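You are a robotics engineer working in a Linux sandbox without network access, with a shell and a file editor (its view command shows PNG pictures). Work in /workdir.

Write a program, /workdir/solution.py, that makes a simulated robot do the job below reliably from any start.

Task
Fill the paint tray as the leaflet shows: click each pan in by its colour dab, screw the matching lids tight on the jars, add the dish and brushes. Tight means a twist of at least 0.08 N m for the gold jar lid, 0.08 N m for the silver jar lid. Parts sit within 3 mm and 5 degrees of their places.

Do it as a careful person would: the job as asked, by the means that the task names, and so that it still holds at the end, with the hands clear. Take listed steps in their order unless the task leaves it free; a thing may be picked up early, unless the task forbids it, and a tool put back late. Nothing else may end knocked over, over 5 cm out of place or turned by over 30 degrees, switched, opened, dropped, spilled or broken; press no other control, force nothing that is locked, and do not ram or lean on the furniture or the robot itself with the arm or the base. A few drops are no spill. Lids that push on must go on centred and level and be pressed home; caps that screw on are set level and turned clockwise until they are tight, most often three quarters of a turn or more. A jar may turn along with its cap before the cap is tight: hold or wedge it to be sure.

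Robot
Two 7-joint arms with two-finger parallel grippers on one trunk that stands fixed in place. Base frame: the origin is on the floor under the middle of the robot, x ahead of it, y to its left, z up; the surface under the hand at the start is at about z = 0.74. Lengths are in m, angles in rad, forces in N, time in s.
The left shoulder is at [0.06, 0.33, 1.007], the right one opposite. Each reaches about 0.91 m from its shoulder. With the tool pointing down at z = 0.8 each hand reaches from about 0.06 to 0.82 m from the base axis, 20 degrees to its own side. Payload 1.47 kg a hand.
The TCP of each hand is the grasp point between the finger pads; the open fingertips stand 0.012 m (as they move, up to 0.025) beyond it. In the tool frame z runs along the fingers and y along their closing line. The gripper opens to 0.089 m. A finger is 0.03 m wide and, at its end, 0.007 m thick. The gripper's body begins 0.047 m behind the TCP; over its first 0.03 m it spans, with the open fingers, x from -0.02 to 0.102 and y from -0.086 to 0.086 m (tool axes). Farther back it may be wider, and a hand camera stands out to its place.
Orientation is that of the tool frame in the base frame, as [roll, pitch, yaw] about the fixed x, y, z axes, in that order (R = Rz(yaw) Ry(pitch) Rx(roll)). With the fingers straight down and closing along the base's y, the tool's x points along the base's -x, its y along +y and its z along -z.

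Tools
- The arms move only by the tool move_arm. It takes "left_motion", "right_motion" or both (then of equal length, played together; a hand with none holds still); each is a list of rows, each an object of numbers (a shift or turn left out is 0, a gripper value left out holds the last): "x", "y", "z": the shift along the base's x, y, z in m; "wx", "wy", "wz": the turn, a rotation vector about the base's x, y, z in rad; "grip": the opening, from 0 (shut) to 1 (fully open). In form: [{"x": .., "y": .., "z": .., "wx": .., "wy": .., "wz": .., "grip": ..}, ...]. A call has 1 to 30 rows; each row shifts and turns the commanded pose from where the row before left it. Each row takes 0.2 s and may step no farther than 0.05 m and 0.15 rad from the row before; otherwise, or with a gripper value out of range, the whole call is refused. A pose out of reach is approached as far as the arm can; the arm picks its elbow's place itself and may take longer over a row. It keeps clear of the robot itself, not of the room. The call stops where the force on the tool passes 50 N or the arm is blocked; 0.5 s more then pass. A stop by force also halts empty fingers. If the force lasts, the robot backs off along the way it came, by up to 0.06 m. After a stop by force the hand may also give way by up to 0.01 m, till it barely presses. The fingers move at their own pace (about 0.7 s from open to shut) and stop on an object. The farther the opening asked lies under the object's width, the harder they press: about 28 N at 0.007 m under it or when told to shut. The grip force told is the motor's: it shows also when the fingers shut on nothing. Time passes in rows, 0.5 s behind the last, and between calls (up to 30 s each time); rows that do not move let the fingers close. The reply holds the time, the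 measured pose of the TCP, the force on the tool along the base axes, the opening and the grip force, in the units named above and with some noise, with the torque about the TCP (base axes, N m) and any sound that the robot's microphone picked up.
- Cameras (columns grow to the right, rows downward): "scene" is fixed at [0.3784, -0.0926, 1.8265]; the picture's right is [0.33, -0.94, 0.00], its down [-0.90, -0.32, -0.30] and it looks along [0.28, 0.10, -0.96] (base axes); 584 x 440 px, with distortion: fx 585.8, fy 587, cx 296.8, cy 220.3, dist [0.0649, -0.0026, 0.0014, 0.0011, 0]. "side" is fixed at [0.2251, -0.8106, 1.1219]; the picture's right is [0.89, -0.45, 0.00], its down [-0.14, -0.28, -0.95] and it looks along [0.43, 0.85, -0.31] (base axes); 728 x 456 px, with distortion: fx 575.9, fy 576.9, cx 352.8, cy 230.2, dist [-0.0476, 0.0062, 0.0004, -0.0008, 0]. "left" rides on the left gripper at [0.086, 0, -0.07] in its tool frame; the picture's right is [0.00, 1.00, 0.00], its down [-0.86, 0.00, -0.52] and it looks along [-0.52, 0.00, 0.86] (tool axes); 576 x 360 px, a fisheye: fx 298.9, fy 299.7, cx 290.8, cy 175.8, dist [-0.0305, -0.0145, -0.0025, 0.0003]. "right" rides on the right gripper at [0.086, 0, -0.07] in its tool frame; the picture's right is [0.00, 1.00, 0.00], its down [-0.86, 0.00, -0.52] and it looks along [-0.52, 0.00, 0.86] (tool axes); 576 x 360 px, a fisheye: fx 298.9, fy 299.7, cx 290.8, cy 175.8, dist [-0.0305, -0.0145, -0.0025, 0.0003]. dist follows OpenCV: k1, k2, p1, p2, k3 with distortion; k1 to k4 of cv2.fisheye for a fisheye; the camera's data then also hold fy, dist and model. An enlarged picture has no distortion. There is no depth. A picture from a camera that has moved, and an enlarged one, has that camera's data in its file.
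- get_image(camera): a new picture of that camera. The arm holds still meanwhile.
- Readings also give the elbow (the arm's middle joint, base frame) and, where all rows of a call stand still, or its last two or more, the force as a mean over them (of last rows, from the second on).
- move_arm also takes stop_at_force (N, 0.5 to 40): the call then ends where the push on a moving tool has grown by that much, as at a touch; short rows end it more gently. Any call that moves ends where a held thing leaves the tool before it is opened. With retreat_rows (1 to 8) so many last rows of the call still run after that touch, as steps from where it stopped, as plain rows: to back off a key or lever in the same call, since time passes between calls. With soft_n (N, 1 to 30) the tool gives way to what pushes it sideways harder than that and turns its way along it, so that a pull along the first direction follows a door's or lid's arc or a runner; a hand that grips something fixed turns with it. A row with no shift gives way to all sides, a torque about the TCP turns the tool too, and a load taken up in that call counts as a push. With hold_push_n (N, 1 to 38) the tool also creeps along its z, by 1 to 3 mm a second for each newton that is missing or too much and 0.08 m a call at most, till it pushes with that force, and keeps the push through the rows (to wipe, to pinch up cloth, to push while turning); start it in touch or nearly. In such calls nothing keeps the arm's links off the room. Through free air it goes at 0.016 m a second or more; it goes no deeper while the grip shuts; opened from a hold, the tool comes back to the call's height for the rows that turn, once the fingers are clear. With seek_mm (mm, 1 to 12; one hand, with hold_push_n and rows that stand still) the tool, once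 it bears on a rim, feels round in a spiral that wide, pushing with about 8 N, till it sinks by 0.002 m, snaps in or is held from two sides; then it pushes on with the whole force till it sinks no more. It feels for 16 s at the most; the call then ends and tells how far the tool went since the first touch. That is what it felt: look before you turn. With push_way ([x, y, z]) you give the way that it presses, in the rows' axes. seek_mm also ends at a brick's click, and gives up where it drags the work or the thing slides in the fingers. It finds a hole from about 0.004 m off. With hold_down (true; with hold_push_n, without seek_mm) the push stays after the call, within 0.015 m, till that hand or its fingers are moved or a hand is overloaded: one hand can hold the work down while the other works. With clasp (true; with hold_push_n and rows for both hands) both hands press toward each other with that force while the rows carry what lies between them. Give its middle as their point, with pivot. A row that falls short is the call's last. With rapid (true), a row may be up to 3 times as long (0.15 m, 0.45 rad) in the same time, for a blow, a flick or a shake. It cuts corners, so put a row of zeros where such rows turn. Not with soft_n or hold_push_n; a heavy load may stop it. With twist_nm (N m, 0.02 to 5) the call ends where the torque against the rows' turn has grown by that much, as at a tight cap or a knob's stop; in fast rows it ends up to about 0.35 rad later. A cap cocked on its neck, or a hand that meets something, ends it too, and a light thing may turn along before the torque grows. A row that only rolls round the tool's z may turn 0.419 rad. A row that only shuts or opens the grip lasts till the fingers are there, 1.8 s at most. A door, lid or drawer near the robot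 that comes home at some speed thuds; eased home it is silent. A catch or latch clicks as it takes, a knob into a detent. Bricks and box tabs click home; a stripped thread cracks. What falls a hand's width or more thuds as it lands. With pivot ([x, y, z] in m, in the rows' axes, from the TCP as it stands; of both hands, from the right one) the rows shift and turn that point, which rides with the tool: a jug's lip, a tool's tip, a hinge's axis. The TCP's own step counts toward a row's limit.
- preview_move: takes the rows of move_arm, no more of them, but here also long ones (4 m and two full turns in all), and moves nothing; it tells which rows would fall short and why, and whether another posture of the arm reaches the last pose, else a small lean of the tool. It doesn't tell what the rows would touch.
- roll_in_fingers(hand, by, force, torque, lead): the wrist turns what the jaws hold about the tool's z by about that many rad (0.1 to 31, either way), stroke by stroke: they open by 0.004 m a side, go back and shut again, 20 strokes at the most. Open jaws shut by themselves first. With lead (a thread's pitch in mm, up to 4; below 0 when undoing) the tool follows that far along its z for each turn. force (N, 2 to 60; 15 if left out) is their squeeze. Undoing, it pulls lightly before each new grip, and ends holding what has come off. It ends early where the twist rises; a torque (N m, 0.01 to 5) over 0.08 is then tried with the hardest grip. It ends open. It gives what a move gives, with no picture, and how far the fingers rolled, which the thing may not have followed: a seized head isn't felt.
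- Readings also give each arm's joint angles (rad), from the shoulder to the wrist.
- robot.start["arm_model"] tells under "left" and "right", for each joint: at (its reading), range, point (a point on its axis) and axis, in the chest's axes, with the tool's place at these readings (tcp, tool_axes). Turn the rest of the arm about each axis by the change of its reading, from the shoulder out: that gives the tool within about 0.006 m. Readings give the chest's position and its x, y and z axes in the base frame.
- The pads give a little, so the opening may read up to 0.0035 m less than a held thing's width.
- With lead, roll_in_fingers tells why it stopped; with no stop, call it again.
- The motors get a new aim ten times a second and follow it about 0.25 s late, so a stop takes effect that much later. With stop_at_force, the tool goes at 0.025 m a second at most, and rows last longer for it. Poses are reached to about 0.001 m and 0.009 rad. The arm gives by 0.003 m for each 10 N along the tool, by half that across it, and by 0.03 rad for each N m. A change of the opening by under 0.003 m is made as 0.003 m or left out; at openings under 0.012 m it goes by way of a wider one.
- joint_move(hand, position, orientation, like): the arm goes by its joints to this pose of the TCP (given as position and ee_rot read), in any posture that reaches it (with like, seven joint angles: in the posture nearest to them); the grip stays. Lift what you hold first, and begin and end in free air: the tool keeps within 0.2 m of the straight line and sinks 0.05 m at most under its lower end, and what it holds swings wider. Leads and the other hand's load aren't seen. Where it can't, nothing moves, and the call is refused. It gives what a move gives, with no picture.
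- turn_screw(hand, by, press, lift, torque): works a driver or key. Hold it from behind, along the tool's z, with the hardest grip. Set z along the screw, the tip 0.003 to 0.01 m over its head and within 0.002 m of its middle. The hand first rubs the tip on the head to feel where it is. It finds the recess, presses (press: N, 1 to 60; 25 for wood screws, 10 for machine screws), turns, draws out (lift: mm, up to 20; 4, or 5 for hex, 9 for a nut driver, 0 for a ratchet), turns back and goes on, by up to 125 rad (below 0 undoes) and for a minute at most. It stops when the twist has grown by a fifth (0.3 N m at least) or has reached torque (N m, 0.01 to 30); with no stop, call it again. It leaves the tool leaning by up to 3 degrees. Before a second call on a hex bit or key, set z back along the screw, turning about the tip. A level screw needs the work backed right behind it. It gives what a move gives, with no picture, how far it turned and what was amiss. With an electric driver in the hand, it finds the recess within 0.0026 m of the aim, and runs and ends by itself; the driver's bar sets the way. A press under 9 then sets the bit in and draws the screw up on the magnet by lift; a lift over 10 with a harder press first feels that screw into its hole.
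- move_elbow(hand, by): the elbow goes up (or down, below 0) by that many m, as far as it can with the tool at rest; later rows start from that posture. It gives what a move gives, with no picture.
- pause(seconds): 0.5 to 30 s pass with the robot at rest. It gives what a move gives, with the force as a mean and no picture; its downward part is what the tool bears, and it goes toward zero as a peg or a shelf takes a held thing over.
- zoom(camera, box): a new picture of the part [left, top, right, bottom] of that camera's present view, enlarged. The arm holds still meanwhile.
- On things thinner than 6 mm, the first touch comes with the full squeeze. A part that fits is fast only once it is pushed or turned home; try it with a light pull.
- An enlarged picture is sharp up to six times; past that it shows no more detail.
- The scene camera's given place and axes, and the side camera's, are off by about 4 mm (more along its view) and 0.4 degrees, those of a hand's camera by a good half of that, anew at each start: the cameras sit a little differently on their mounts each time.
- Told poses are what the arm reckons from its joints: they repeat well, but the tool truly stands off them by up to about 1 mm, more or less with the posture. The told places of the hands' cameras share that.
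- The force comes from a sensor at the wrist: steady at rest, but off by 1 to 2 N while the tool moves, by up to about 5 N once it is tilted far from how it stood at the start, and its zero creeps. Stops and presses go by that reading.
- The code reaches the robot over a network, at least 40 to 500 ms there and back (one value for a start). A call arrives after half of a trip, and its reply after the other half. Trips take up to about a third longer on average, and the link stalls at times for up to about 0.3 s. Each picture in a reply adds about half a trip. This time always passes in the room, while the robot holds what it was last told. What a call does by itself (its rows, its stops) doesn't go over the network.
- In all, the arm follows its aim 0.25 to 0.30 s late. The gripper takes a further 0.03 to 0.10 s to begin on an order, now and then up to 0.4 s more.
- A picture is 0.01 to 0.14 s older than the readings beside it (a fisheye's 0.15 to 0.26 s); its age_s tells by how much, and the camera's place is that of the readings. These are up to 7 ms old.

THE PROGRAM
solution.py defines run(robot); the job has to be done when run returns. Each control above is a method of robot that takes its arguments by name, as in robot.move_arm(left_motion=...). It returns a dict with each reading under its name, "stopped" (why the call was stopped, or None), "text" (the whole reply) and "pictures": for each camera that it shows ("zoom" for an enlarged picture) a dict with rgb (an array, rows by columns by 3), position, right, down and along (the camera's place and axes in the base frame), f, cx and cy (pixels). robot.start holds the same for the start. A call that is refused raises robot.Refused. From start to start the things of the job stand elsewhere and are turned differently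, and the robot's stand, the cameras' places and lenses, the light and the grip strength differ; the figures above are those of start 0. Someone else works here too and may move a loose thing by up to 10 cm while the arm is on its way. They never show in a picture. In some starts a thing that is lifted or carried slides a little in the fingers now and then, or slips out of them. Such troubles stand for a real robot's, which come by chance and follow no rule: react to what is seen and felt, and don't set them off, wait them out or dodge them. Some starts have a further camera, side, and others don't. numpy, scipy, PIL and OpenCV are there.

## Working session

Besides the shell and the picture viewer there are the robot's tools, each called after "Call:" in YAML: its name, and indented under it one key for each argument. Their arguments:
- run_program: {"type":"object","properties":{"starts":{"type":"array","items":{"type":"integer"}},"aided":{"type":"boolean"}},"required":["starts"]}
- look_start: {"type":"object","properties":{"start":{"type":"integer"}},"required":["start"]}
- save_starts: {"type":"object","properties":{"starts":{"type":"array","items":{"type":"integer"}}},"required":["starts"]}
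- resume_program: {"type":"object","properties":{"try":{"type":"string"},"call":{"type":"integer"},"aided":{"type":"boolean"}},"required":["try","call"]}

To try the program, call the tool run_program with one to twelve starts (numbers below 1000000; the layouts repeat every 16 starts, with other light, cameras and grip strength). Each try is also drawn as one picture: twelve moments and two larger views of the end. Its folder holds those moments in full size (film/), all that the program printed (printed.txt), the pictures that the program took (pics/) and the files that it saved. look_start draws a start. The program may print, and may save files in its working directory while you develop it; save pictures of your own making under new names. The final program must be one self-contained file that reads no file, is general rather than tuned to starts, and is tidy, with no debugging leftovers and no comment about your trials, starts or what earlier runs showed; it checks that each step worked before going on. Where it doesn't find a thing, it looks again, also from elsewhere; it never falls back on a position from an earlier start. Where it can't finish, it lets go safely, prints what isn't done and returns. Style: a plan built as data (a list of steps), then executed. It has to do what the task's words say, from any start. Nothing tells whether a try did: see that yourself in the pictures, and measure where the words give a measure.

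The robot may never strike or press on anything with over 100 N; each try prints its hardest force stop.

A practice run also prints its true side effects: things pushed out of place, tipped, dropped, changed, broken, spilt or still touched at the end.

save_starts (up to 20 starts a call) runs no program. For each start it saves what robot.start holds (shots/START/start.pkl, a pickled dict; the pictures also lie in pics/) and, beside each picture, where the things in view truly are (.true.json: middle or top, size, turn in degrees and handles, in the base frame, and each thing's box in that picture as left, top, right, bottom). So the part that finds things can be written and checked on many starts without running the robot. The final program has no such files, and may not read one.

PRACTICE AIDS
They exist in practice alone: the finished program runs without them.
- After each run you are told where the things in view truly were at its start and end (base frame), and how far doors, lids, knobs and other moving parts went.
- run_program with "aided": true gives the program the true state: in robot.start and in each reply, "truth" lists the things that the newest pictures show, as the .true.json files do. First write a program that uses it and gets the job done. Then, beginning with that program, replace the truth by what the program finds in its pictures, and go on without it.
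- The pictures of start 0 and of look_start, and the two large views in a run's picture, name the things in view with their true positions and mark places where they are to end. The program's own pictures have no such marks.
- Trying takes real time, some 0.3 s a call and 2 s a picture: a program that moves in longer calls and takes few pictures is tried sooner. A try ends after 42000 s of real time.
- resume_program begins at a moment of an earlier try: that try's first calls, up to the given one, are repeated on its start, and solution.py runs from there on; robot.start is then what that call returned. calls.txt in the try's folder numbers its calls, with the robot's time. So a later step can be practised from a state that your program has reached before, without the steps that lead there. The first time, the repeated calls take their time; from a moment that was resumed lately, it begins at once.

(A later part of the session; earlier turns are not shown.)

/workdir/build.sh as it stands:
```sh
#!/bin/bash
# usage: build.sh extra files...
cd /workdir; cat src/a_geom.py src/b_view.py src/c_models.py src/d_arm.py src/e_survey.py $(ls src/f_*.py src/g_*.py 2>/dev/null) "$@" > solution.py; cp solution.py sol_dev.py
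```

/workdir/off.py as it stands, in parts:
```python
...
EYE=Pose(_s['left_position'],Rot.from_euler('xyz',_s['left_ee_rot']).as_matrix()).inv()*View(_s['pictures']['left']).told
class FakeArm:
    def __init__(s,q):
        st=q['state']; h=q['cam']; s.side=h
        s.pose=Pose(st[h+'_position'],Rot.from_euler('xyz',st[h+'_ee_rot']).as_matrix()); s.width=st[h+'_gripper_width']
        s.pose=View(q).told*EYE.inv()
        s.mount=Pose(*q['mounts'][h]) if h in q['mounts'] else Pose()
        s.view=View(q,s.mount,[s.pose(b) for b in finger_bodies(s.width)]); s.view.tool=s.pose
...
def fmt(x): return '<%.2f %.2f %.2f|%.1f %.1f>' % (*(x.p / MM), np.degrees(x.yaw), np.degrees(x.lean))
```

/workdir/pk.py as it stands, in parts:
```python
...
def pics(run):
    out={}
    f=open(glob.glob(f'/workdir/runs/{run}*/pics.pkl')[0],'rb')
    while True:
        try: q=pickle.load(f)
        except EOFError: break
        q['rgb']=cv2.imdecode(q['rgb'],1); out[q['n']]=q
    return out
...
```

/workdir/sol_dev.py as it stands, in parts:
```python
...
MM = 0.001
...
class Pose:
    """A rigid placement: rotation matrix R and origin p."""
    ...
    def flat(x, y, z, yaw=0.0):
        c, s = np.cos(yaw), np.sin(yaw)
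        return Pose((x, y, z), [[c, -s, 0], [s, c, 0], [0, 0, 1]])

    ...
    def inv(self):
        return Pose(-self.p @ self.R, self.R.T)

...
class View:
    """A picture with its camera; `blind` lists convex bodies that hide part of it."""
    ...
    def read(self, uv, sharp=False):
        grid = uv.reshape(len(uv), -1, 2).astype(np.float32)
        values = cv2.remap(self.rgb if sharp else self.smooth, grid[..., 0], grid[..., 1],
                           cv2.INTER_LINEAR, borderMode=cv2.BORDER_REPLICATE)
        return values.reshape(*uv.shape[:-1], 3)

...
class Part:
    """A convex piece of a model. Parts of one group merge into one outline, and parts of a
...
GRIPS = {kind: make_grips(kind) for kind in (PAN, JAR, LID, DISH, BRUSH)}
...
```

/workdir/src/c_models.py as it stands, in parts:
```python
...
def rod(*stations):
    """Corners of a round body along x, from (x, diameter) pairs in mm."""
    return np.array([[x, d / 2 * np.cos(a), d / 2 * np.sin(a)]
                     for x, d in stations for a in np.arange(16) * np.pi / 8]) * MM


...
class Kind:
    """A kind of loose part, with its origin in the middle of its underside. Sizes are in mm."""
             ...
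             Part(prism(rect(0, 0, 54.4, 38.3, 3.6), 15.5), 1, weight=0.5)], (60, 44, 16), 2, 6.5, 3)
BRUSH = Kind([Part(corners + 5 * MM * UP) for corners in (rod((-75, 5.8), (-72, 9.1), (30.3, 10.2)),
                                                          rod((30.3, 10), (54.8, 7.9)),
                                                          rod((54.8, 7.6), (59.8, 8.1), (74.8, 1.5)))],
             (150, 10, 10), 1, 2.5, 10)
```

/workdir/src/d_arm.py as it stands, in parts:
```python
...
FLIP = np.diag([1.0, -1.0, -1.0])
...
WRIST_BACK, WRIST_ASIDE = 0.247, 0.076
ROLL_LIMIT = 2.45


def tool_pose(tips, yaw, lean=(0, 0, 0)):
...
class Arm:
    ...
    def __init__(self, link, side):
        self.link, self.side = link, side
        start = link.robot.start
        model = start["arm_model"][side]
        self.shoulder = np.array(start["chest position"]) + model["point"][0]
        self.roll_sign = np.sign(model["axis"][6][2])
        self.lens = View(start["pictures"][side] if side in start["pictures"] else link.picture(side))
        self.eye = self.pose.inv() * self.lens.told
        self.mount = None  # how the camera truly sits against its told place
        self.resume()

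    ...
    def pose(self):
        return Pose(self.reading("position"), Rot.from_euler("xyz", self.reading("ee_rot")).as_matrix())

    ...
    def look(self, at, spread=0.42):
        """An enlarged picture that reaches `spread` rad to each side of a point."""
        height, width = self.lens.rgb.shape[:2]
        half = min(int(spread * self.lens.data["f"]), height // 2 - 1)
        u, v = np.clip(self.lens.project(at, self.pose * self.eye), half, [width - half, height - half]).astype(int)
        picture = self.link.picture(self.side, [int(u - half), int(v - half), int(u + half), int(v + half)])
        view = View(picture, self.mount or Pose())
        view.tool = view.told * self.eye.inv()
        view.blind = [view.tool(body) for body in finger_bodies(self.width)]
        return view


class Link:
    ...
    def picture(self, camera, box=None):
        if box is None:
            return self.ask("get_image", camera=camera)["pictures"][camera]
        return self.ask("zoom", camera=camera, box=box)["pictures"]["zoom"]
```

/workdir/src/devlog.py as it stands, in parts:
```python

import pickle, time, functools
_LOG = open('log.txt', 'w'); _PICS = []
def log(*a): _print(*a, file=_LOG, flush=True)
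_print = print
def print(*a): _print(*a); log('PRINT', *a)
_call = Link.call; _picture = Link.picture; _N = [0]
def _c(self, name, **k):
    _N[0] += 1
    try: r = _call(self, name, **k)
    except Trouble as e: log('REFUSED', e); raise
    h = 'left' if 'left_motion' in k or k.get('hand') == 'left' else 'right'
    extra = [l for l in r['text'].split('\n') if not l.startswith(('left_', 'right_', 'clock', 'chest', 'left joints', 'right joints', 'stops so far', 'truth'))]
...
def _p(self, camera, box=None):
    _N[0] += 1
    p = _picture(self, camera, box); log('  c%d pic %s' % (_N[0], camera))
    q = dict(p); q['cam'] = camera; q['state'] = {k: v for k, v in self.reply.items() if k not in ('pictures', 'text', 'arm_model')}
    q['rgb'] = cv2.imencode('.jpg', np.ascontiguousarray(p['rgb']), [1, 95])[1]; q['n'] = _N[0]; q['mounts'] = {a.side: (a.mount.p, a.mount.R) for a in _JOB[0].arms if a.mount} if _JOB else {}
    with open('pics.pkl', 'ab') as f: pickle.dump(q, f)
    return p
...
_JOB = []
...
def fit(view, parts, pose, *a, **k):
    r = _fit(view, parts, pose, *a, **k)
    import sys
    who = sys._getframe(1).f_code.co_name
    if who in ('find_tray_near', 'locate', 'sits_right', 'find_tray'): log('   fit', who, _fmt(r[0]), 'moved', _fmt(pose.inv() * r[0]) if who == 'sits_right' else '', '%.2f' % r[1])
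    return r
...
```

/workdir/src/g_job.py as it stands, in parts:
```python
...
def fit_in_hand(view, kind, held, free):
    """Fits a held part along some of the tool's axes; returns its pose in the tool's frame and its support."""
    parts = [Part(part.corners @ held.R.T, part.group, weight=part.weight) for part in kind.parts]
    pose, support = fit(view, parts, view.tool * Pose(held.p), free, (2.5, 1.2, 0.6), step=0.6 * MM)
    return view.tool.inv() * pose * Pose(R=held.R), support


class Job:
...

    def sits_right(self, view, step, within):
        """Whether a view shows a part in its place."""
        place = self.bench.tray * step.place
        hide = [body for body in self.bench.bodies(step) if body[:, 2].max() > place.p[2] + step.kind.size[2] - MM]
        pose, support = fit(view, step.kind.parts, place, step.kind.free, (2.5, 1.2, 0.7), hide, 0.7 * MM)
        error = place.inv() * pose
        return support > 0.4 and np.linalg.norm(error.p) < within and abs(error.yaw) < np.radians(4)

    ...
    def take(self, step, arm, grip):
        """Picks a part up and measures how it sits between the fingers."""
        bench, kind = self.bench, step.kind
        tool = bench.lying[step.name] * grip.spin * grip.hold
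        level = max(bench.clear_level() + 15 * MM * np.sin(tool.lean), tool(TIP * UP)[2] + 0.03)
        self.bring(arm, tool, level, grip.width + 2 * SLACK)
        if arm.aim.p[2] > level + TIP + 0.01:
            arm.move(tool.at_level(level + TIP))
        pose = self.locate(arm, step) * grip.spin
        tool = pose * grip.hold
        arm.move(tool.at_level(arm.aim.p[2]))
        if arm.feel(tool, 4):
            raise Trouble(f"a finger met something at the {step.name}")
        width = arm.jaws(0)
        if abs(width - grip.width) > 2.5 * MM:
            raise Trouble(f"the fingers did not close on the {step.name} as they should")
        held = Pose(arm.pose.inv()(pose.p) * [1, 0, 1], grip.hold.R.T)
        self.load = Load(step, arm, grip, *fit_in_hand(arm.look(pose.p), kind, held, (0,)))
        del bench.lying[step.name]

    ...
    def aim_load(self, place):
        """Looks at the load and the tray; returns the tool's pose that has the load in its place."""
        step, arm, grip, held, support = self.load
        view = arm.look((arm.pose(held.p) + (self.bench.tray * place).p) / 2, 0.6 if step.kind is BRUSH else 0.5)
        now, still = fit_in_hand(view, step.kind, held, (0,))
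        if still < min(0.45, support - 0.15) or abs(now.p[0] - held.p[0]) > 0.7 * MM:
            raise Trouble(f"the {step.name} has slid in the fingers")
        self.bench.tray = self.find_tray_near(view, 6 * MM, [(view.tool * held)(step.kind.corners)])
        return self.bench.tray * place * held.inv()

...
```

```bash
cd /workdir && python - <<'E'
p='src/d_arm.py'; s=open(p).read()
s=s.replace('''ROLL_LIMIT = 2.45
''','''ROLL_LIMIT = 2.45
EYE = Pose((85.7 * MM, 0, -70 * MM), Rot.from_euler("zy", [np.pi / 2, -0.5434]).as_matrix())  # a hand's camera on its tool
''')
s=s.replace('''        self.eye = self.pose.inv() * self.lens.told
''','''        self.offsets = []  # of the tool's readings from the places told with its pictures
''')
s=s.replace("self.pose * self.eye","self.pose * EYE")
s=s.replace('''        view = View(picture, self.mount or Pose())
        view.tool = view.told * self.eye.inv()
''','''        self.offsets.append(self.pose(EYE.p) - picture["position"])
        view = View(dict(picture, position=picture["position"] + np.mean(self.offsets, 0)), self.mount or Pose())
        view.tool = view.told * EYE.inv()
''')
open(p,'w').write(s)
p='src/c_models.py'; s=open(p).read()
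a=s.index("BRUSH = Kind(")
s=s[:a]+'''BRUSH = Kind([Part(rod((-75, 5.8), (-72, 9.1), (30.3, 10.2))), Part(rod((30.3, 10), (54.8, 7.9))),
              Part(rod((54.8, 7.6), (59.8, 8.1), (74.8, 1.5))),
              Part(rod((30.3, 10))[3:6], 1, weight=4), Part(rod((54.8, 7.9))[3:6], 1, weight=4)], (150, 10, 10), 1, 2.5, 10)


'''
s=s.replace('''    """Corners of a round body along x, from (x, diameter) pairs in mm."""
    return np.array([[x, d / 2 * np.cos(a), d / 2 * np.sin(a)]''','''    """Corners of a round body that lies along x, 5 mm up, from (x, diameter) pairs in mm."""
    return np.array([[x, d / 2 * np.cos(a), 5 + d / 2 * np.sin(a)]''')
open(p,'w').write(s)
p='src/g_job.py'; s=open(p).read()
s=s.replace("*fit_in_hand(arm.look(pose.p), kind, held, (0,)))","*fit_in_hand(self.look_at_load(arm, kind), kind, held, (0,)))")
s=s.replace("view = arm.look((arm.pose(held.p) + (self.bench.tray * place).p) / 2, 0.6 if step.kind is BRUSH else 0.5)","view = self.look_at_load(arm, step.kind)")
s=s.replace('''    def sits_right(self''','''    def look_at_load(self, arm, kind):
        return arm.look(arm.pose(np.array([15, 0, 35]) * MM), 0.6 if kind is BRUSH else 0.5)

    def sits_right(self''')
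open(p,'w').write(s)
p='src/devlog.py'; s=open(p).read()
s=s.replace("def print(*a): _print(*a); log('PRINT', *a)","""def print(*a):
    _print(*a); log('PRINT', *a)
    if _JOB:
        j = _JOB[0]; t = lambda p: None if p is None else (p.p, p.R)
        pickle.dump(dict(tray=t(j.bench.tray), lying={k: t(v) for k, v in j.bench.lying.items()}, placed=j.bench.placed, fixtures={k: v.corners for k, v in j.bench.fixtures.items()},
                         mounts=[t(a.mount) for a in j.arms], offsets=[a.offsets for a in j.arms], busy=[a.side for a in j.busy],
                         load=j.load and (j.load.step.name, j.load.arm.side, GRIPS[j.load.step.kind].index(j.load.grip), t(j.load.held), j.load.support)), open('state_%d.pkl' % _N[0], 'wb'))""")
s=s.replace("q['n'] = _N[0];","q['n'] = _N[0]; q['offsets'] = {a.side: np.mean(a.offsets, 0) for a in _JOB[0].arms if a.offsets} if _JOB else {};")
open(p,'w').write(s)
p='off.py'; s=open(p).read()
a=s.index("import pickle"); b=s.index("class FakeArm"); s=s[:a]+"import pickle\n"+s[b:]
s=s.replace("        s.pose=View(q).told","        q=dict(q,position=q['position']+q.get('offsets',{}).get(h,0))\n        s.pose=View(q).told")
open(p,'w').write(s)
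E
cat > t4.py <<'E'
from off import *
print(EYE.R)
ims=[]
for run,items in (('022_start0',[(468,Pose.flat(.781,-.2403,.751,np.radians(-90.6))),(472,(0,27.4,0)),(474,(0,27.4,0))]),('022_start17',[(442,Pose.flat(.6908,-.3891,.751,np.radians(-90.1))),(446,(0.4,26.4,1)),(448,(0.4,26.4,1)),(455,Pose.flat(.5247,-.0457,.7623,np.radians(-89.4)))])):
    P=pics(run)
    for n,g in items:
        a=FakeArm(P[n])
        if not isinstance(g,Pose): r=fit_in_hand(a.view,BRUSH,Pose([g[0]*MM,0,g[1]*MM],FLIP)*Pose.flat(0,0,0,np.pi*g[2]),(0,))
        else: r=fit(a.view,BRUSH.parts,g,(0,1,5),(2.5,1.2,.6),step=.7*MM)
        print(n,fmt(r[0]),r[1])
E
python t4.py; ./build.sh src/devlog.py && python -c "import solution" ; rm -f log.txt
```

```text
[[ 1.11022302e-16 -8.55955665e-01 -5.17049224e-01]
 [ 1.00000000e+00  1.11022302e-16  0.00000000e+00]
 [ 1.11022302e-16 -5.17049224e-01  8.55955665e-01]]
468 <781.03 -240.23 751.00|-90.6 0.0> 0.6685185185185185
472 <-0.50 0.00 27.40|0.0 0.0> 0.5120192307692307
474 <-0.31 0.00 27.40|0.0 0.0> 0.7819706498951782
442 <690.77 -389.01 751.00|-90.1 0.0> 0.8639705882352942
446 <0.20 -0.00 26.40|-180.0 0.0> 0.6666666666666666
448 <0.26 -0.00 26.40|-180.0 0.0> 0.6391304347826087
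455 <524.74 -46.56 762.30|-89.4 0.0> 0.7040441176470589
```

```bash
cd /workdir; ls; wc -l src/*.py; cat build.sh; cat src/a_geom.py src/b_view.py
```

```text
ba.py
ba2.py
ba3.py
build.sh
clk.py
dev0.py
dev1.py
explore_head.py
lg.sh
mont.py
mount0r.npy
off.py
pics
pk.py
runs
shots
sol_dev.py
solution.py
src
start0
t1.py
t2.py
t3.py
t4.py
truth.py
v
  114 src/a_geom.py
  213 src/b_view.py
   67 src/c_models.py
  216 src/d_arm.py
   67 src/devlog.py
  172 src/e_survey.py
   21 src/e_survey0.py
   50 src/exp1.py
   72 src/exp2.py
   10 src/exp3.py
   10 src/exp4.py
  185 src/f_plan.py
  372 src/g_job.py
 1569 total
#!/bin/bash
# usage: build.sh extra files...
cd /workdir; cat src/a_geom.py src/b_view.py src/c_models.py src/d_arm.py src/e_survey.py $(ls src/f_*.py src/g_*.py 2>/dev/null) "$@" > solution.py; cp solution.py sol_dev.py
from collections import namedtuple

import cv2
import numpy as np
from scipy import ndimage
from scipy.optimize import least_squares, linear_sum_assignment
from scipy.spatial import ConvexHull
from scipy.spatial.transform import Rotation as Rot

MM = 0.001
TABLE = 0.74
UP = np.array([0.0, 0.0, 1.0])


# ---------------------------------------------------------------- geometry

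def wrap(angle, period=2 * np.pi):
    return (angle + period / 2) % period - period / 2


def heading(angle):
    return np.array([np.cos(angle), np.sin(angle), 0.0])


class Pose:
    """A rigid placement: rotation matrix R and origin p."""

    def __init__(self, p=(0, 0, 0), R=np.eye(3)):
        self.p, self.R = np.array(p, float), np.array(R, float)

    @staticmethod
    def flat(x, y, z, yaw=0.0):
        c, s = np.cos(yaw), np.sin(yaw)
        return Pose((x, y, z), [[c, -s, 0], [s, c, 0], [0, 0, 1]])

    @staticmethod
    def twist(v):
        return Pose(v[:3], Rot.from_rotvec(v[3:]).as_matrix())

    def __mul__(self, other):
        return Pose(self(other.p), self.R @ other.R)

    def __call__(self, points):
        return np.asarray(points) @ self.R.T + self.p

    def inv(self):
        return Pose(-self.p @ self.R, self.R.T)

    def shifted(self, shift):
        return Pose(self.p + shift, self.R)

    def at_level(self, z):
        return Pose((*self.p[:2], z), self.R)

    @property
    def yaw(self):
        return np.arctan2(self.R[1, 0], self.R[0, 0])

    @property
    def lean(self):
        return np.arccos(min(1.0, abs(self.R[2, 2])))


def prism(outline, *levels):
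    """Corners (m) of an upright convex body, from its outline and heights in mm."""
    return np.array([[x, y, z] for z in levels for x, y in outline], float) * MM


def rect(x, y, sx, sy, radius=0.0):
    """Outline of a rectangle, with rounded corners if a radius is given."""
    arcs = np.radians([0, 22.5, 45, 67.5, 90]) if radius else [0.0]
    return [(x + i * (sx / 2 - radius) + radius * np.cos(a + k * np.pi / 2),
             y + j * (sy / 2 - radius) + radius * np.sin(a + k * np.pi / 2))
            for k, (i, j) in enumerate([(1, 1), (-1, 1), (-1, -1), (1, -1)]) for a in arcs]


def circle(diameter):
    return [(diameter / 2 * np.cos(a), diameter / 2 * np.sin(a)) for a in np.arange(48) * np.pi / 24]


def frame(x, y, sx, sy, wall, *levels):
    """Four walls round an opening of sx by sy."""
    return [prism(rect(x + k * (sx + wall) / 2, y, wall, sy + 2 * wall), *levels) for k in (-1, 1)] + \
           [prism(rect(x, y + k * (sy + wall) / 2, sx + 2 * wall, wall), *levels) for k in (-1, 1)]


def hull(points):
    """Indices of the convex hull of points in a plane, counter-clockwise."""
    return cv2.convexHull((points[:, :2] / MM).astype(np.float32), returnPoints=False)[:, 0]


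def outside(polygon, points):
    """How far each point lies outside a convex counter-clockwise polygon (below 0: inside)."""
    edge = np.roll(polygon, -1, 0) - polygon
    normal = np.c_[edge[:, 1], -edge[:, 0]] / (np.hypot(*edge.T)[:, None] + 1e-12)
    return (points[:, :2] @ normal.T - (polygon * normal).sum(1)).max(1)


def footprint(points):
    return points[hull(points), :2]


class Solid:
    """A convex body that a hand has to keep clear of."""

    def __init__(self, corners):
        self.corners = corners
        self.planes = np.unique(ConvexHull(corners).equations.round(6), axis=0)

    def clearance(self, points):
        """How far the nearest of some points is from the body (below 0: inside it)."""
        return (points @ self.planes[:, :3].T + self.planes[:, 3]).max(1).min()


# ---------------------------------------------------------------- pictures

EDGE_STRENGTH = 0.6


class View:
    """A picture with its camera; `blind` lists convex bodies that hide part of it."""

    def __init__(self, picture, mount=Pose(), blind=()):
        self.data = picture
        self.rgb = np.asarray(picture["rgb"], np.float32)
        self.smooth = cv2.GaussianBlur(self.rgb, (0, 0), 0.9)
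        axes = np.array([picture["right"], picture["down"], picture["along"]], float).T
        self.told = Pose(picture["position"], Rot.from_matrix(axes).as_matrix())
        self.camera = self.told * mount
        self.blind = list(blind)
        self.tool = None  # the pose of the hand that took the picture, if one did

    def project(self, points, camera=None):
        data = self.data
        q = (camera or self.camera).inv()(points)
        a = q[..., :2] / np.maximum(q[..., 2:], 1e-3)
        r = np.linalg.norm(a, axis=-1, keepdims=True) + 1e-12
        if data.get("model") == "fisheye":
            k, t = data["dist"], np.arctan(r)
            a = a / r * t * (1 + k[0] * t ** 2 + k[1] * t ** 4 + k[2] * t ** 6 + k[3] * t ** 8)
        elif data.get("dist") is not None:
            k, r2 = data["dist"], np.minimum(r, 1.2) ** 2
            shear = 2 * (a @ [k[3], k[2]])[..., None]
            a = a * (1 + k[0] * r2 + k[1] * r2 ** 2 + k[4] * r2 ** 3 + shear) + r2 * [k[3], k[2]]
        return a * [data["f"], data.get("fy", data["f"])] + [data["cx"], data["cy"]]

    def contains(self, uv, margin=2):
        h, w = self.rgb.shape[:2]
        return (uv >= margin).all(-1) & (uv[..., 0] < w - 1 - margin) & (uv[..., 1] < h - 1 - margin)

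    def read(self, uv, sharp=False):
        grid = uv.reshape(len(uv), -1, 2).astype(np.float32)
        values = cv2.remap(self.rgb if sharp else self.smooth, grid[..., 0], grid[..., 1],
                           cv2.INTER_LINEAR, borderMode=cv2.BORDER_REPLICATE)
        return values.reshape(*uv.shape[:-1], 3)

    def cast(self, points, level=TABLE):
        """Where the lines of sight through points meet a level plane."""
        eye = self.camera.p
        return eye[:2] + (points[:, :2] - eye[:2]) * (eye[2] - level) / np.maximum(eye[2] - points[:, 2:], 2 * MM)

    def lift(self, spot, level):
        """The point at a level on the line of sight through a spot."""
        return np.r_[self.cast(spot[None], level)[0], level]

    def crop(self, point, radius):
        """The part of the picture within so many pixels of a point."""
        u, v = np.clip(self.project(point).astype(int) - radius, 0, np.array(self.rgb.shape[1::-1]) - 2 * radius)
        data = dict(self.data, rgb=self.rgb[v:v + 2 * radius, u:u + 2 * radius],
                    cx=self.data["cx"] - u, cy=self.data["cy"] - v)
        return View(data, self.told.inv() * self.camera, self.blind)

    def hidden(self, points, bodies, margin):
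        spots, covered = self.cast(points), np.zeros(len(points), bool)
        for body in bodies:
            covered |= outside(footprint(self.cast(body)), spots) < margin
        return covered

    def colour(self, points):
        """Median colour of the points that are in view."""
        uv = self.project(points)
        uv = uv[self.contains(uv) & ~self.hidden(points, self.blind, 0.0)]
        return np.median(self.read(uv), 0) if len(uv) else np.full(3, np.nan)


class Part:
    """A convex piece of a model. Parts of one group merge into one outline, and parts of a
    higher group lie in front of those of a lower one."""

    def __init__(self, corners, group=0, dark=False, weight=1.0):
        self.corners, self.group, self.dark, self.weight = corners, group, dark, weight


class Outline:
    """Points on the visible outlines of a model, and the edges that a picture shows near them."""

    def __init__(self, view, parts, pose, hide=(), step=1.5 * MM):
        self.view = view
        spots = [view.cast(pose(part.corners)) for part in parts]
        rings = [hull(s) for s in spots]
        points, tangents, owner, self.source = [], [], [], []
        for k, (part, ring) in enumerate(zip(parts, rings)):
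            a, b = part.corners[ring], part.corners[np.roll(ring, -1)]
            ends = np.r_[0, np.cumsum(np.linalg.norm(b - a, axis=1))]
            at = np.arange(step / 2, ends[-1], step)
            i = np.searchsorted(ends, at) - 1
            t = (at - ends[i]) / (ends[i + 1] - ends[i])
            points.append(a[i] + (b - a)[i] * t[:, None])
            tangents.append((b - a)[i] / (ends[i + 1] - ends[i])[:, None])
            owner.append(np.full(len(i), k))
            self.source.append(np.c_[owner[-1], ring[i], np.roll(ring, -1)[i], t])
        points, tangents, owner = np.vstack(points), np.vstack(tangents), np.concatenate(owner)
        world = pose(points)
        spot = view.cast(world)
        along = view.cast(pose(points + tangents * 0.1 * MM)) - spot
        beside = spot + np.c_[along[:, 1], -along[:, 0]] / (np.hypot(*along.T)[:, None] + 1e-12) * 0.5 * MM
        group = np.array([part.group for part in parts])[owner]
        keep = view.contains(view.project(world), 6) & ~view.hidden(world, [*view.blind, *hide], 1.2 * MM)
        keep &= np.array([part.weight > 0 for part in parts])[owner]
        for k, part in enumerate(parts):
            test = keep & (owner != k) & (group <= part.group)
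            keep[test] = outside(spots[k][rings[k]], beside[test]) > 0.2 * MM
        self.points, self.tangents, self.owner = points[keep], tangents[keep], owner[keep]
        self.source = np.vstack(self.source)[keep]
        self.dark = np.array([part.dark for part in parts])[self.owner]
        self.weight = np.array([part.weight for part in parts])[self.owner]

    def place(self, pose):
        """Pixels of the points, the outward normals there, and the pixels to a metre along these."""
        world = pose(self.points)
        uv = self.view.project(world)
        along = self.view.project(pose(self.points + self.tangents * 0.1 * MM)) - uv
        along /= np.hypot(*along.T)[:, None] + 1e-12
        scale = self.view.data["f"] / np.linalg.norm(world - self.view.camera.p, axis=1)
        return uv, np.c_[-along[:, 1], along[:, 0]], scale

    def slopes(self, uv, normal, reach):
        """Edge strength at each pixel from -reach to reach along the normals."""
        line = uv[:, None] + normal[:, None] * np.arange(-reach - 1, reach + 2)[:, None]
        side = np.c_[normal[:, 1], -normal[:, 0]][:, None]
        profile = sum(self.view.read(line + side * k) for k in (-1.5, 0, 1.5)) / 3
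        slope = (profile[:, 2:] - profile[:, :-2]) / (profile[:, 1:-1].mean(2, keepdims=True) + 25) ** 0.5
        return np.where(self.dark[:, None], np.maximum(slope.mean(2), 0), np.sqrt((slope ** 2).mean(2)))

    def match(self, pose, reach):
        """Finds the best edge within reach (m) of each point."""
        uv, self.normal, self.scale = self.place(pose)
        n = max(2, int(round(reach * np.median(self.scale)))) + 1
        slope = self.slopes(uv, self.normal, n)
        peak = (slope[:, 1:-1] >= slope[:, :-2]) & (slope[:, 1:-1] > slope[:, 2:])
        near = np.exp(-0.7 * (np.arange(1 - n, n) / n) ** 2)
        i = (np.sqrt(slope[:, 1:-1]) * peak * near).argmax(1) + 1
        row = np.arange(len(uv))
        before, top, after = slope[row, i - 1], slope[row, i], slope[row, i + 1]
        offset = i - n + np.clip((after - before) / (2 * np.maximum(2 * top - before - after, 1e-6)), -0.5, 0.5)
        self.edge = uv + self.normal * offset[:, None]
        self.strength = np.clip(top / EDGE_STRENGTH - 0.4, 0, 1) * peak[row, i - 1]

    def errors(self, pose, camera=None):
        """Distance (m) of each point from its edge."""
        uv = self.view.project(pose(self.points), camera)
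        return ((uv - self.edge) * self.normal).sum(1) / self.scale

    def support(self, pose, within=0.35 * MM):
        """Share of the outline that lies on an edge."""
        within = np.maximum(within, 0.9 / self.scale)
        good = (np.abs(self.errors(pose)) < within) & (self.strength > 0.2)
        return float(np.average(good, weights=self.weight))


def settle(residuals, start, spread, stiffness=None, rounds=4):
    """Robust least squares; residuals(x) gives errors and weights, stiffness holds x near zero."""
    x = np.array(start, float)
    hold = np.diag(np.zeros(len(x)) + 1e-9 if stiffness is None else np.square(stiffness))
    for _ in range(rounds):
        error, weight = residuals(x)
        slope = np.array([(residuals(x + d)[0] - error) / 1e-6 for d in np.eye(len(x)) * 1e-6]).T
        weight = weight / (1 + (error / spread) ** 2) ** 2
        x -= np.linalg.solve(slope.T @ (slope * weight[:, None]) + hold, slope.T @ (error * weight) + hold @ x)
    return x


def fit(view, parts, pose, free=(0, 1, 5), reaches=(3, 1.5, 0.8, 0.5), hide=(), step=1.5 * MM, stiffness=None):
    """Lays a model on a picture by moving it along its free axes (x, y, z, then turns about them).
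    Returns the pose and the share of the outline that the picture bears out."""
    basis, x = np.eye(6)[list(free)], np.zeros(len(free))
    stiffness = np.full(len(free), 1e-3) if stiffness is None else stiffness
    for reach in reaches:
        outline = Outline(view, parts, pose * Pose.twist(x @ basis), hide, step)
        if len(outline.points) < 12:
            return pose, 0.0
        outline.match(pose * Pose.twist(x @ basis), reach * MM)
        spread = max(reach * MM * 0.7, 1.0 / np.median(outline.scale))
        x = settle(lambda v: (outline.errors(pose * Pose.twist(v @ basis)), outline.strength * outline.weight),
                   x, spread, stiffness)
    found = pose * Pose.twist(x @ basis)
    return found, outline.support(found)


def search(view, parts, pose, span, pitch, turns=(0.0,), hide=(), count=300):
    """The pose, on a level grid round the given one, whose outline lies best on the picture's edges."""
    scale = view.data["f"] / np.linalg.norm(pose.p - view.camera.p)
    blur = max(0.6, 0.55 * pitch * scale)
    soft = cv2.GaussianBlur(view.rgb, (0, 0), blur)
    gain = (blur + 0.8) / (soft.mean(2, keepdims=True) + 25) ** 0.5
    gx, gy = (cv2.Sobel(soft, cv2.CV_32F, dx, 1 - dx, ksize=1) * gain for dx in (1, 0))
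    tensor = np.dstack([(gx * gx).mean(2), 2 * (gx * gy).mean(2), (gy * gy).mean(2)])
    signed = np.dstack([gx.mean(2), gy.mean(2)])
    line = np.arange(-round(span / pitch), round(span / pitch) + 1) * pitch
    shifts = np.array([(x, y, 0) for x in line for y in line])
    best = (-1.0, pose)
    for turn in turns:
        trial = pose * Pose.flat(0, 0, 0, turn)
        outline = Outline(view, parts, trial, hide)
        if len(outline.points) < 12:
            continue
        some = slice(None, None, max(1, len(outline.points) // count))
        nx, ny = outline.place(trial)[1][some].T
        uv = view.project(trial(outline.points[some]) + shifts[:, None]).astype(np.float32)
        t, s = (cv2.remap(m, uv[..., 0], uv[..., 1], cv2.INTER_LINEAR) for m in (tensor, signed))
        any_way = np.sqrt(np.maximum(t[..., 0] * nx * nx + t[..., 1] * nx * ny + t[..., 2] * ny * ny, 0))
        slope = np.where(outline.dark[some], s[..., 0] * nx + s[..., 1] * ny, any_way)
        score = np.average(np.tanh(slope / (4 * EDGE_STRENGTH)), 1, outline.weight[some])
        best = max(best, (score.max(), trial.shifted(shifts[score.argmax()])), key=lambda b: b[0])
    return best[1], best[0]
```

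```bash
cd /workdir; cat src/c_models.py src/d_arm.py
```

```text
# ---------------------------------------------------------------- the things

def rod(*stations):
    """Corners of a round body that lies along x, 5 mm up, from (x, diameter) pairs in mm."""
    return np.array([[x, d / 2 * np.cos(a), 5 + d / 2 * np.sin(a)]
                     for x, d in stations for a in np.arange(16) * np.pi / 8]) * MM


# The tray's frame lies on its floor, in its middle, with x to the right and y up as in the leaflet.
FLOOR = 16 * MM
WELLS = [(-121.9 + 26 * k, y) for y in (48.0, -5.95) for k in range(6)]
DABS = [(x, 76.8 if y > 0 else -31.5) for x, y in WELLS]
SOCKETS = {"gold": (55.05, 48.0), "silver": (118.0, 48.0)}
DISH_FRAME = (98.0, -39.95)
CRADLES = [(-49.9, -50.0), (-49.9, -79.9)]
TRAY_BODY = prism(rect(0, 0, 310, 200), -16, 8)
BRUSH_REST = 11 * MM


def tray_parts():
    solid = frame(0, 0, 295.8, 186, 7.1, 0, 8) + frame(*DISH_FRAME, 61.55, 45.5, 2.85, 0, 3.8)
    for x, y in WELLS:
        solid += [prism(rect(x + k * 13, y, 6.05, 36.4), 0, 2.25) for k in ((-1, 1) if x == WELLS[0][0] else (1,))]
    for x, y in (np.mean(WELLS[:6], 0), np.mean(WELLS[6:], 0)):
        solid += [prism(rect(x, y + k * 16.85, 162, 2.75), 0, 2.25) for k in (-1, 1)]
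    for x, y in SOCKETS.values():
        solid += frame(x, y, 39.25, 39.25, 3.85, 0, 9.8)
    solid += [prism(rect(x, -65, 4.65, 53.4), 0, 13.4) for x in (-129.4, 29.6)]
    for x, y in [(x + k * 26, y) for x, y in CRADLES for k in (-1, 1)]:
        solid += [prism(rect(x, y, 7.8, 23.5), 0, 6.3)]
        solid += [prism(rect(x, y + k * 8.83, 7.8, 5.85), 0, 13.5) for k in (-1, 1)]
    return [Part(corners, 1, dark=True) for corners in solid] + \
           [Part(corners, 1, weight=0) for corners in frame(0, 0, 304, 194, 6, 0, 8)] + \
           [Part(prism(rect(x, y, 21.05, 11.7, 3.5), 0), 0, dark=True) for x, y in DABS]


TRAY = tray_parts()


class Kind:
    """A kind of loose part, with its origin in the middle of its underside. Sizes are in mm."""

    def __init__(self, parts, size, turns, tips, face):
        self.parts = parts
        self.size = np.array(size) * MM
        self.turns = turns  # how many turns about its upright axis leave it looking the same
        self.tips = tips * MM  # height of the fingertips above its underside when it is held
        self.face = prism([(x, y) for x in (-5, -2, 2, 5) for y in (-8, -4, 0, 4, 8)], face)  # where its colour shows
        self.free = (0, 1) if turns > 4 else (0, 1, 5)
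        self.corners = np.vstack([part.corners for part in parts])
        self.solid = Solid(self.corners)


PAN = Kind([Part(prism(rect(0, 0, 19, 29.8, 0.8), 0, 10.2)),
            Part(prism(rect(0, 0, 16.7, 27.6), 10.5), 1)], (19, 30, 11), 2, 4.2, 10.5)
JAR = Kind([Part(np.vstack([prism(rect(0, 0, 37.6, 37.6, 3.2), 1.6, 23.3), prism(rect(0, 0, 34.4, 34.4, 2), 0, 24.9)])),
            Part(np.vstack([prism(circle(30.55), 32.3), prism(circle(29.6), 24.9)]), 1),
            Part(prism(circle(24.05), 34.2), 2)], (38, 38, 34), 4, 12.5, 34.2)
LID = Kind([Part(prism(circle(35.8), 0, 12.55)), Part(prism(circle(35.7), 12.55), 1)], (36, 36, 12.6), 12, 3.0, 12.55)
DISH = Kind([Part(np.vstack([prism(rect(0, 0, 59.9, 43.8, 5.7), 2, 15), prism(rect(0, 0, 56.9, 40.8, 5.7), 0),
                             prism(rect(0, 0, 58.4, 42.3, 5.7), 16)])),
             Part(prism(rect(0, 0, 54.4, 38.3, 3.6), 15.5), 1, weight=0.5)], (60, 44, 16), 2, 6.5, 3)
BRUSH = Kind([Part(rod((-75, 5.8), (-72, 9.1), (30.3, 10.2))), Part(rod((30.3, 10), (54.8, 7.9))),
              Part(rod((54.8, 7.6), (59.8, 8.1), (74.8, 1.5))),
              Part(rod((30.3, 10))[3:6], 1, weight=4), Part(rod((54.8, 7.9))[3:6], 1, weight=4)], (150, 10, 10), 1, 2.5, 10)


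# ---------------------------------------------------------------- the arms

class Trouble(Exception):
    """A step did not go as planned."""


FLIP = np.diag([1.0, -1.0, -1.0])
TIP = 24.8 * MM  # from the TCP to the fingertips, with the jaws half open or less
JAWS = 88.8 * MM
REACH = 0.638  # from shoulder to wrist, a little short of the stretched arm
WRIST_BACK, WRIST_ASIDE = 0.247, 0.076
ROLL_LIMIT = 2.45
EYE = Pose((85.7 * MM, 0, -70 * MM), Rot.from_euler("zy", [np.pi / 2, -0.5434]).as_matrix())  # a hand's camera on its tool


def tool_pose(tips, yaw, lean=(0, 0, 0)):
    """The TCP pose with the fingertips at a point, the camera toward yaw, leant by a rotation vector."""
    R = Rot.from_rotvec(lean).as_matrix() @ Pose.flat(0, 0, 0, yaw).R @ FLIP
    return Pose(np.asarray(tips) - TIP * R[:, 2], R)


def yaw_and_lean(R):
    axis = np.cross(-UP, R[:, 2])
    lean = axis / (np.linalg.norm(axis) + 1e-12) * np.arctan2(np.linalg.norm(axis), -R[2, 2])
    return Pose(R=Rot.from_rotvec(-lean).as_matrix() @ R).yaw, lean


def finger_bodies(width):
    """The two fingers in the tool's frame."""
    inner = width / MM / 2
    tip = TIP / MM - 12.5 * max(0.0, (inner - 15) / 29.4) ** 2
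    return [np.vstack([prism(rect(0, k * (inner + 3.5), 30, 7), tip), prism(rect(0, k * (inner + 9), 32, 18), tip - 42)])
            for k in (-1, 1)]


def hand_points(width, slack):
    """Points over the gripper's body and its fingers, from a width to a slack beyond, in the tool's frame."""
    inner = width / MM / 2
    fingers = [(x, k * (inner + share * (slack / MM + 7 + back / 4)), TIP / MM - back) for x in range(-15, 16, 5)
               for k in (-1, 1) for share in (0, 0.5, 1) for back in (0, 6, 13, 22, 32, 45)]
    body = [(x, y, z) for x in (-20, 40, 102) for y in range(-86, 87, 43) for z in (-47, -77)]
    return np.array(fingers + body + [(118, y, -65) for y in (-25, 25)]) * MM


class Arm:
    """One arm: keeps the commanded pose, moves along straight lines, and takes pictures."""

    def __init__(self, link, side):
        self.link, self.side = link, side
        start = link.robot.start
        model = start["arm_model"][side]
        self.shoulder = np.array(start["chest position"]) + model["point"][0]
        self.roll_sign = np.sign(model["axis"][6][2])
        self.lens = View(start["pictures"][side] if side in start["pictures"] else link.picture(side))
        self.offsets = []  # of the tool's readings from the places told with its pictures
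        self.mount = None  # how the camera truly sits against its told place
        self.resume()

    def reading(self, name):
        return self.link.reply[f"{self.side}_{name}"]

    @property
    def pose(self):
        return Pose(self.reading("position"), Rot.from_euler("xyz", self.reading("ee_rot")).as_matrix())

    @property
    def width(self):
        return self.reading("gripper_width")

    def bearing(self, point):
        return np.arctan2(*(point - self.shoulder)[1::-1])

    def roll_at(self, pose):
        """The hand's turn from the posture in which its camera faces away from the shoulder."""
        return wrap(yaw_and_lean(pose.R)[0] - self.bearing(pose.p))

    def reaches(self, pose, spare=0.0):
        span = pose(-WRIST_BACK * UP) - self.shoulder
        along = span @ pose.R[:, 2]
        stretch = np.hypot(along, np.sqrt(span @ span - along ** 2) - WRIST_ASIDE)
        return stretch < REACH - spare and np.hypot(*span[:2]) > 0.22 and abs(self.roll_at(pose)) < ROLL_LIMIT

    def resume(self):
        """Takes the measured pose for the commanded one."""
        self.aim = self.pose
        joint = self.roll_sign * self.reading("joint angles")[6]
        self.roll = joint + wrap(self.roll_at(self.aim) - joint)

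    def rows_to(self, goal, speed):
        """Rows along a straight line, turning the way that keeps the wrist off its stop."""
        start, first = self.aim, self.roll
        last = self.roll_at(goal)
        if abs(wrap(last - first)) < 0.2:
            last = first + wrap(last - first)
        lean0, lean1 = yaw_and_lean(start.R)[1], yaw_and_lean(goal.R)[1]
        count = int(max(np.linalg.norm(goal.p - start.p) / (0.2 * speed), abs(last - first) / 0.14)) + 1
        while True:
            rows, before = [], start
            for t in np.arange(1, count + 1) / count:
                p = start.p + (goal.p - start.p) * t
                R = tool_pose(p, self.bearing(p) + first + (last - first) * t, lean0 + (lean1 - lean0) * t).R
                rows.append(np.r_[p - before.p, Rot.from_matrix(R @ before.R.T).as_rotvec()])
                before = Pose(p, R)
            if np.linalg.norm(np.array(rows)[:, 3:], axis=1).max() < 0.148:
                break
            count += 1
        self.aim, self.roll = goal, last
        return [dict(zip(("x", "y", "z", "wx", "wy", "wz"), map(float, row))) for row in rows]

    def send(self, rows, **options):
        """Plays rows; returns why they were stopped, if they were."""
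        for k in range(0, len(rows), 30):
            stopped = self.link.call("move_arm", **{f"{self.side}_motion": rows[k:k + 30]}, **options)["stopped"]
            if stopped:
                return stopped
        return None

    def move(self, *goals, opening=None, speed=0.2):
        """Goes through poses in free air."""
        rows = [row for goal in goals for row in self.rows_to(goal, speed)]
        if opening is not None:
            rows[0]["grip"] = min(1.0, opening / JAWS)
        stopped = self.send(rows + [{"x": 0.0}])
        miss = self.pose.p - self.aim.p
        turn = Rot.from_matrix(self.pose.R @ self.aim.R.T).as_rotvec()
        if stopped or np.linalg.norm(miss) > 6 * MM or np.linalg.norm(turn) > 0.05:
            self.resume()
            raise Trouble(f"the {self.side} hand did not arrive ({stopped or 'it fell short'})")
        self.aim = Pose(self.aim.p + 0.25 * miss, Rot.from_rotvec(0.25 * turn).as_matrix() @ self.aim.R)

    def travel(self, goal, level, opening=None):
        """Goes up until the fingertips are at a level, and then over to above a pose."""
        level += TIP
        self.move(self.aim.at_level(max(level, self.aim.p[2])), goal.at_level(max(level, goal.p[2])), opening=opening)

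    def raise_elbow(self):
        """Brings the elbow back up if it has wandered sideways."""
        across = heading(self.bearing(self.pose(-WRIST_BACK * UP)) + np.pi / 2)
        if abs((self.reading("elbow") - self.shoulder) @ across) > 0.13:
            self.link.call("move_elbow", hand=self.side, by=0.3)

    def rise(self, height):
        """Goes straight up from where the hand is, also out of a push."""
        stopped = self.send(self.rows_to(self.aim.shifted(height * UP), 0.1) + [{"x": 0.0}])
        self.resume()
        if stopped:
            raise Trouble(f"the {self.side} hand was stopped on its way up ({stopped})")

    def feel(self, goal, force, speed=0.02):
        """Goes toward a pose until the tool pushes with a force; tells whether it did."""
        way = goal.p - self.aim.p
        stopped = self.send(self.rows_to(goal, speed), stop_at_force=force)
        if stopped:
            way /= np.linalg.norm(way)
            self.aim = self.aim.shifted(way * (way @ (self.pose.p - self.aim.p)))
        return bool(stopped)

    def press(self, forces, done):
        """From a touch, presses straight down with each of some forces in turn until done() holds.
        The arm is springy and would also push outward, so its aim leans toward the shoulder."""
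        start, depth = self.aim, 9 * MM
        outward = (start.p - self.shoulder) * [1, 1, 0]
        way, aside = -UP - 0.3 * outward / (outward @ outward), np.zeros(3)
        for force in (*forces, None):
            stopped = self.send(self.rows_to(start.shifted(depth * way + aside), 0.03) + [{"x": 0.0}] * 2)
            felt = np.array(self.reading("ft_force"))
            if stopped:
                return self.resume()
            if done() or force is None:
                break
            aside += felt * [1, 1, 0] / 4000
            depth = min(depth * force / max(felt[2], 1.0), depth + 15 * MM)
        self.send(self.rows_to(start, 0.05))

    def jaws(self, opening):
        self.send([{"grip": float(np.clip(opening / JAWS, 0, 1))}])
        return self.width

    def look(self, at, spread=0.42):
        """An enlarged picture that reaches `spread` rad to each side of a point."""
        height, width = self.lens.rgb.shape[:2]
        half = min(int(spread * self.lens.data["f"]), height // 2 - 1)
        u, v = np.clip(self.lens.project(at, self.pose * EYE), half, [width - half, height - half]).astype(int)
        picture = self.link.picture(self.side, [int(u - half), int(v - half), int(u + half), int(v + half)])
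        self.offsets.append(self.pose(EYE.p) - picture["position"])
        view = View(dict(picture, position=picture["position"] + np.mean(self.offsets, 0)), self.mount or Pose())
        view.tool = view.told * EYE.inv()
        view.blind = [view.tool(body) for body in finger_bodies(self.width)]
        return view


class Link:
    """The robot, with its latest readings."""

    def __init__(self, robot):
        self.robot, self.reply = robot, robot.start
        self.heard = ""  # the sounds picked up since this was last cleared

    def ask(self, name, **arguments):
        try:
            reply = getattr(self.robot, name)(**arguments)
        except self.robot.Refused as refusal:
            raise Trouble(f"{name} was refused: {refusal}") from None
        self.heard += " ".join(line for line in reply["text"].splitlines() if "heard" in line)
        return reply

    def call(self, name, **arguments):
        self.reply = self.ask(name, **arguments)
        return self.reply

    def picture(self, camera, box=None):
        if box is None:
            return self.ask("get_image", camera=camera)["pictures"][camera]
        return self.ask("zoom", camera=camera, box=box)["pictures"]["zoom"]
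```

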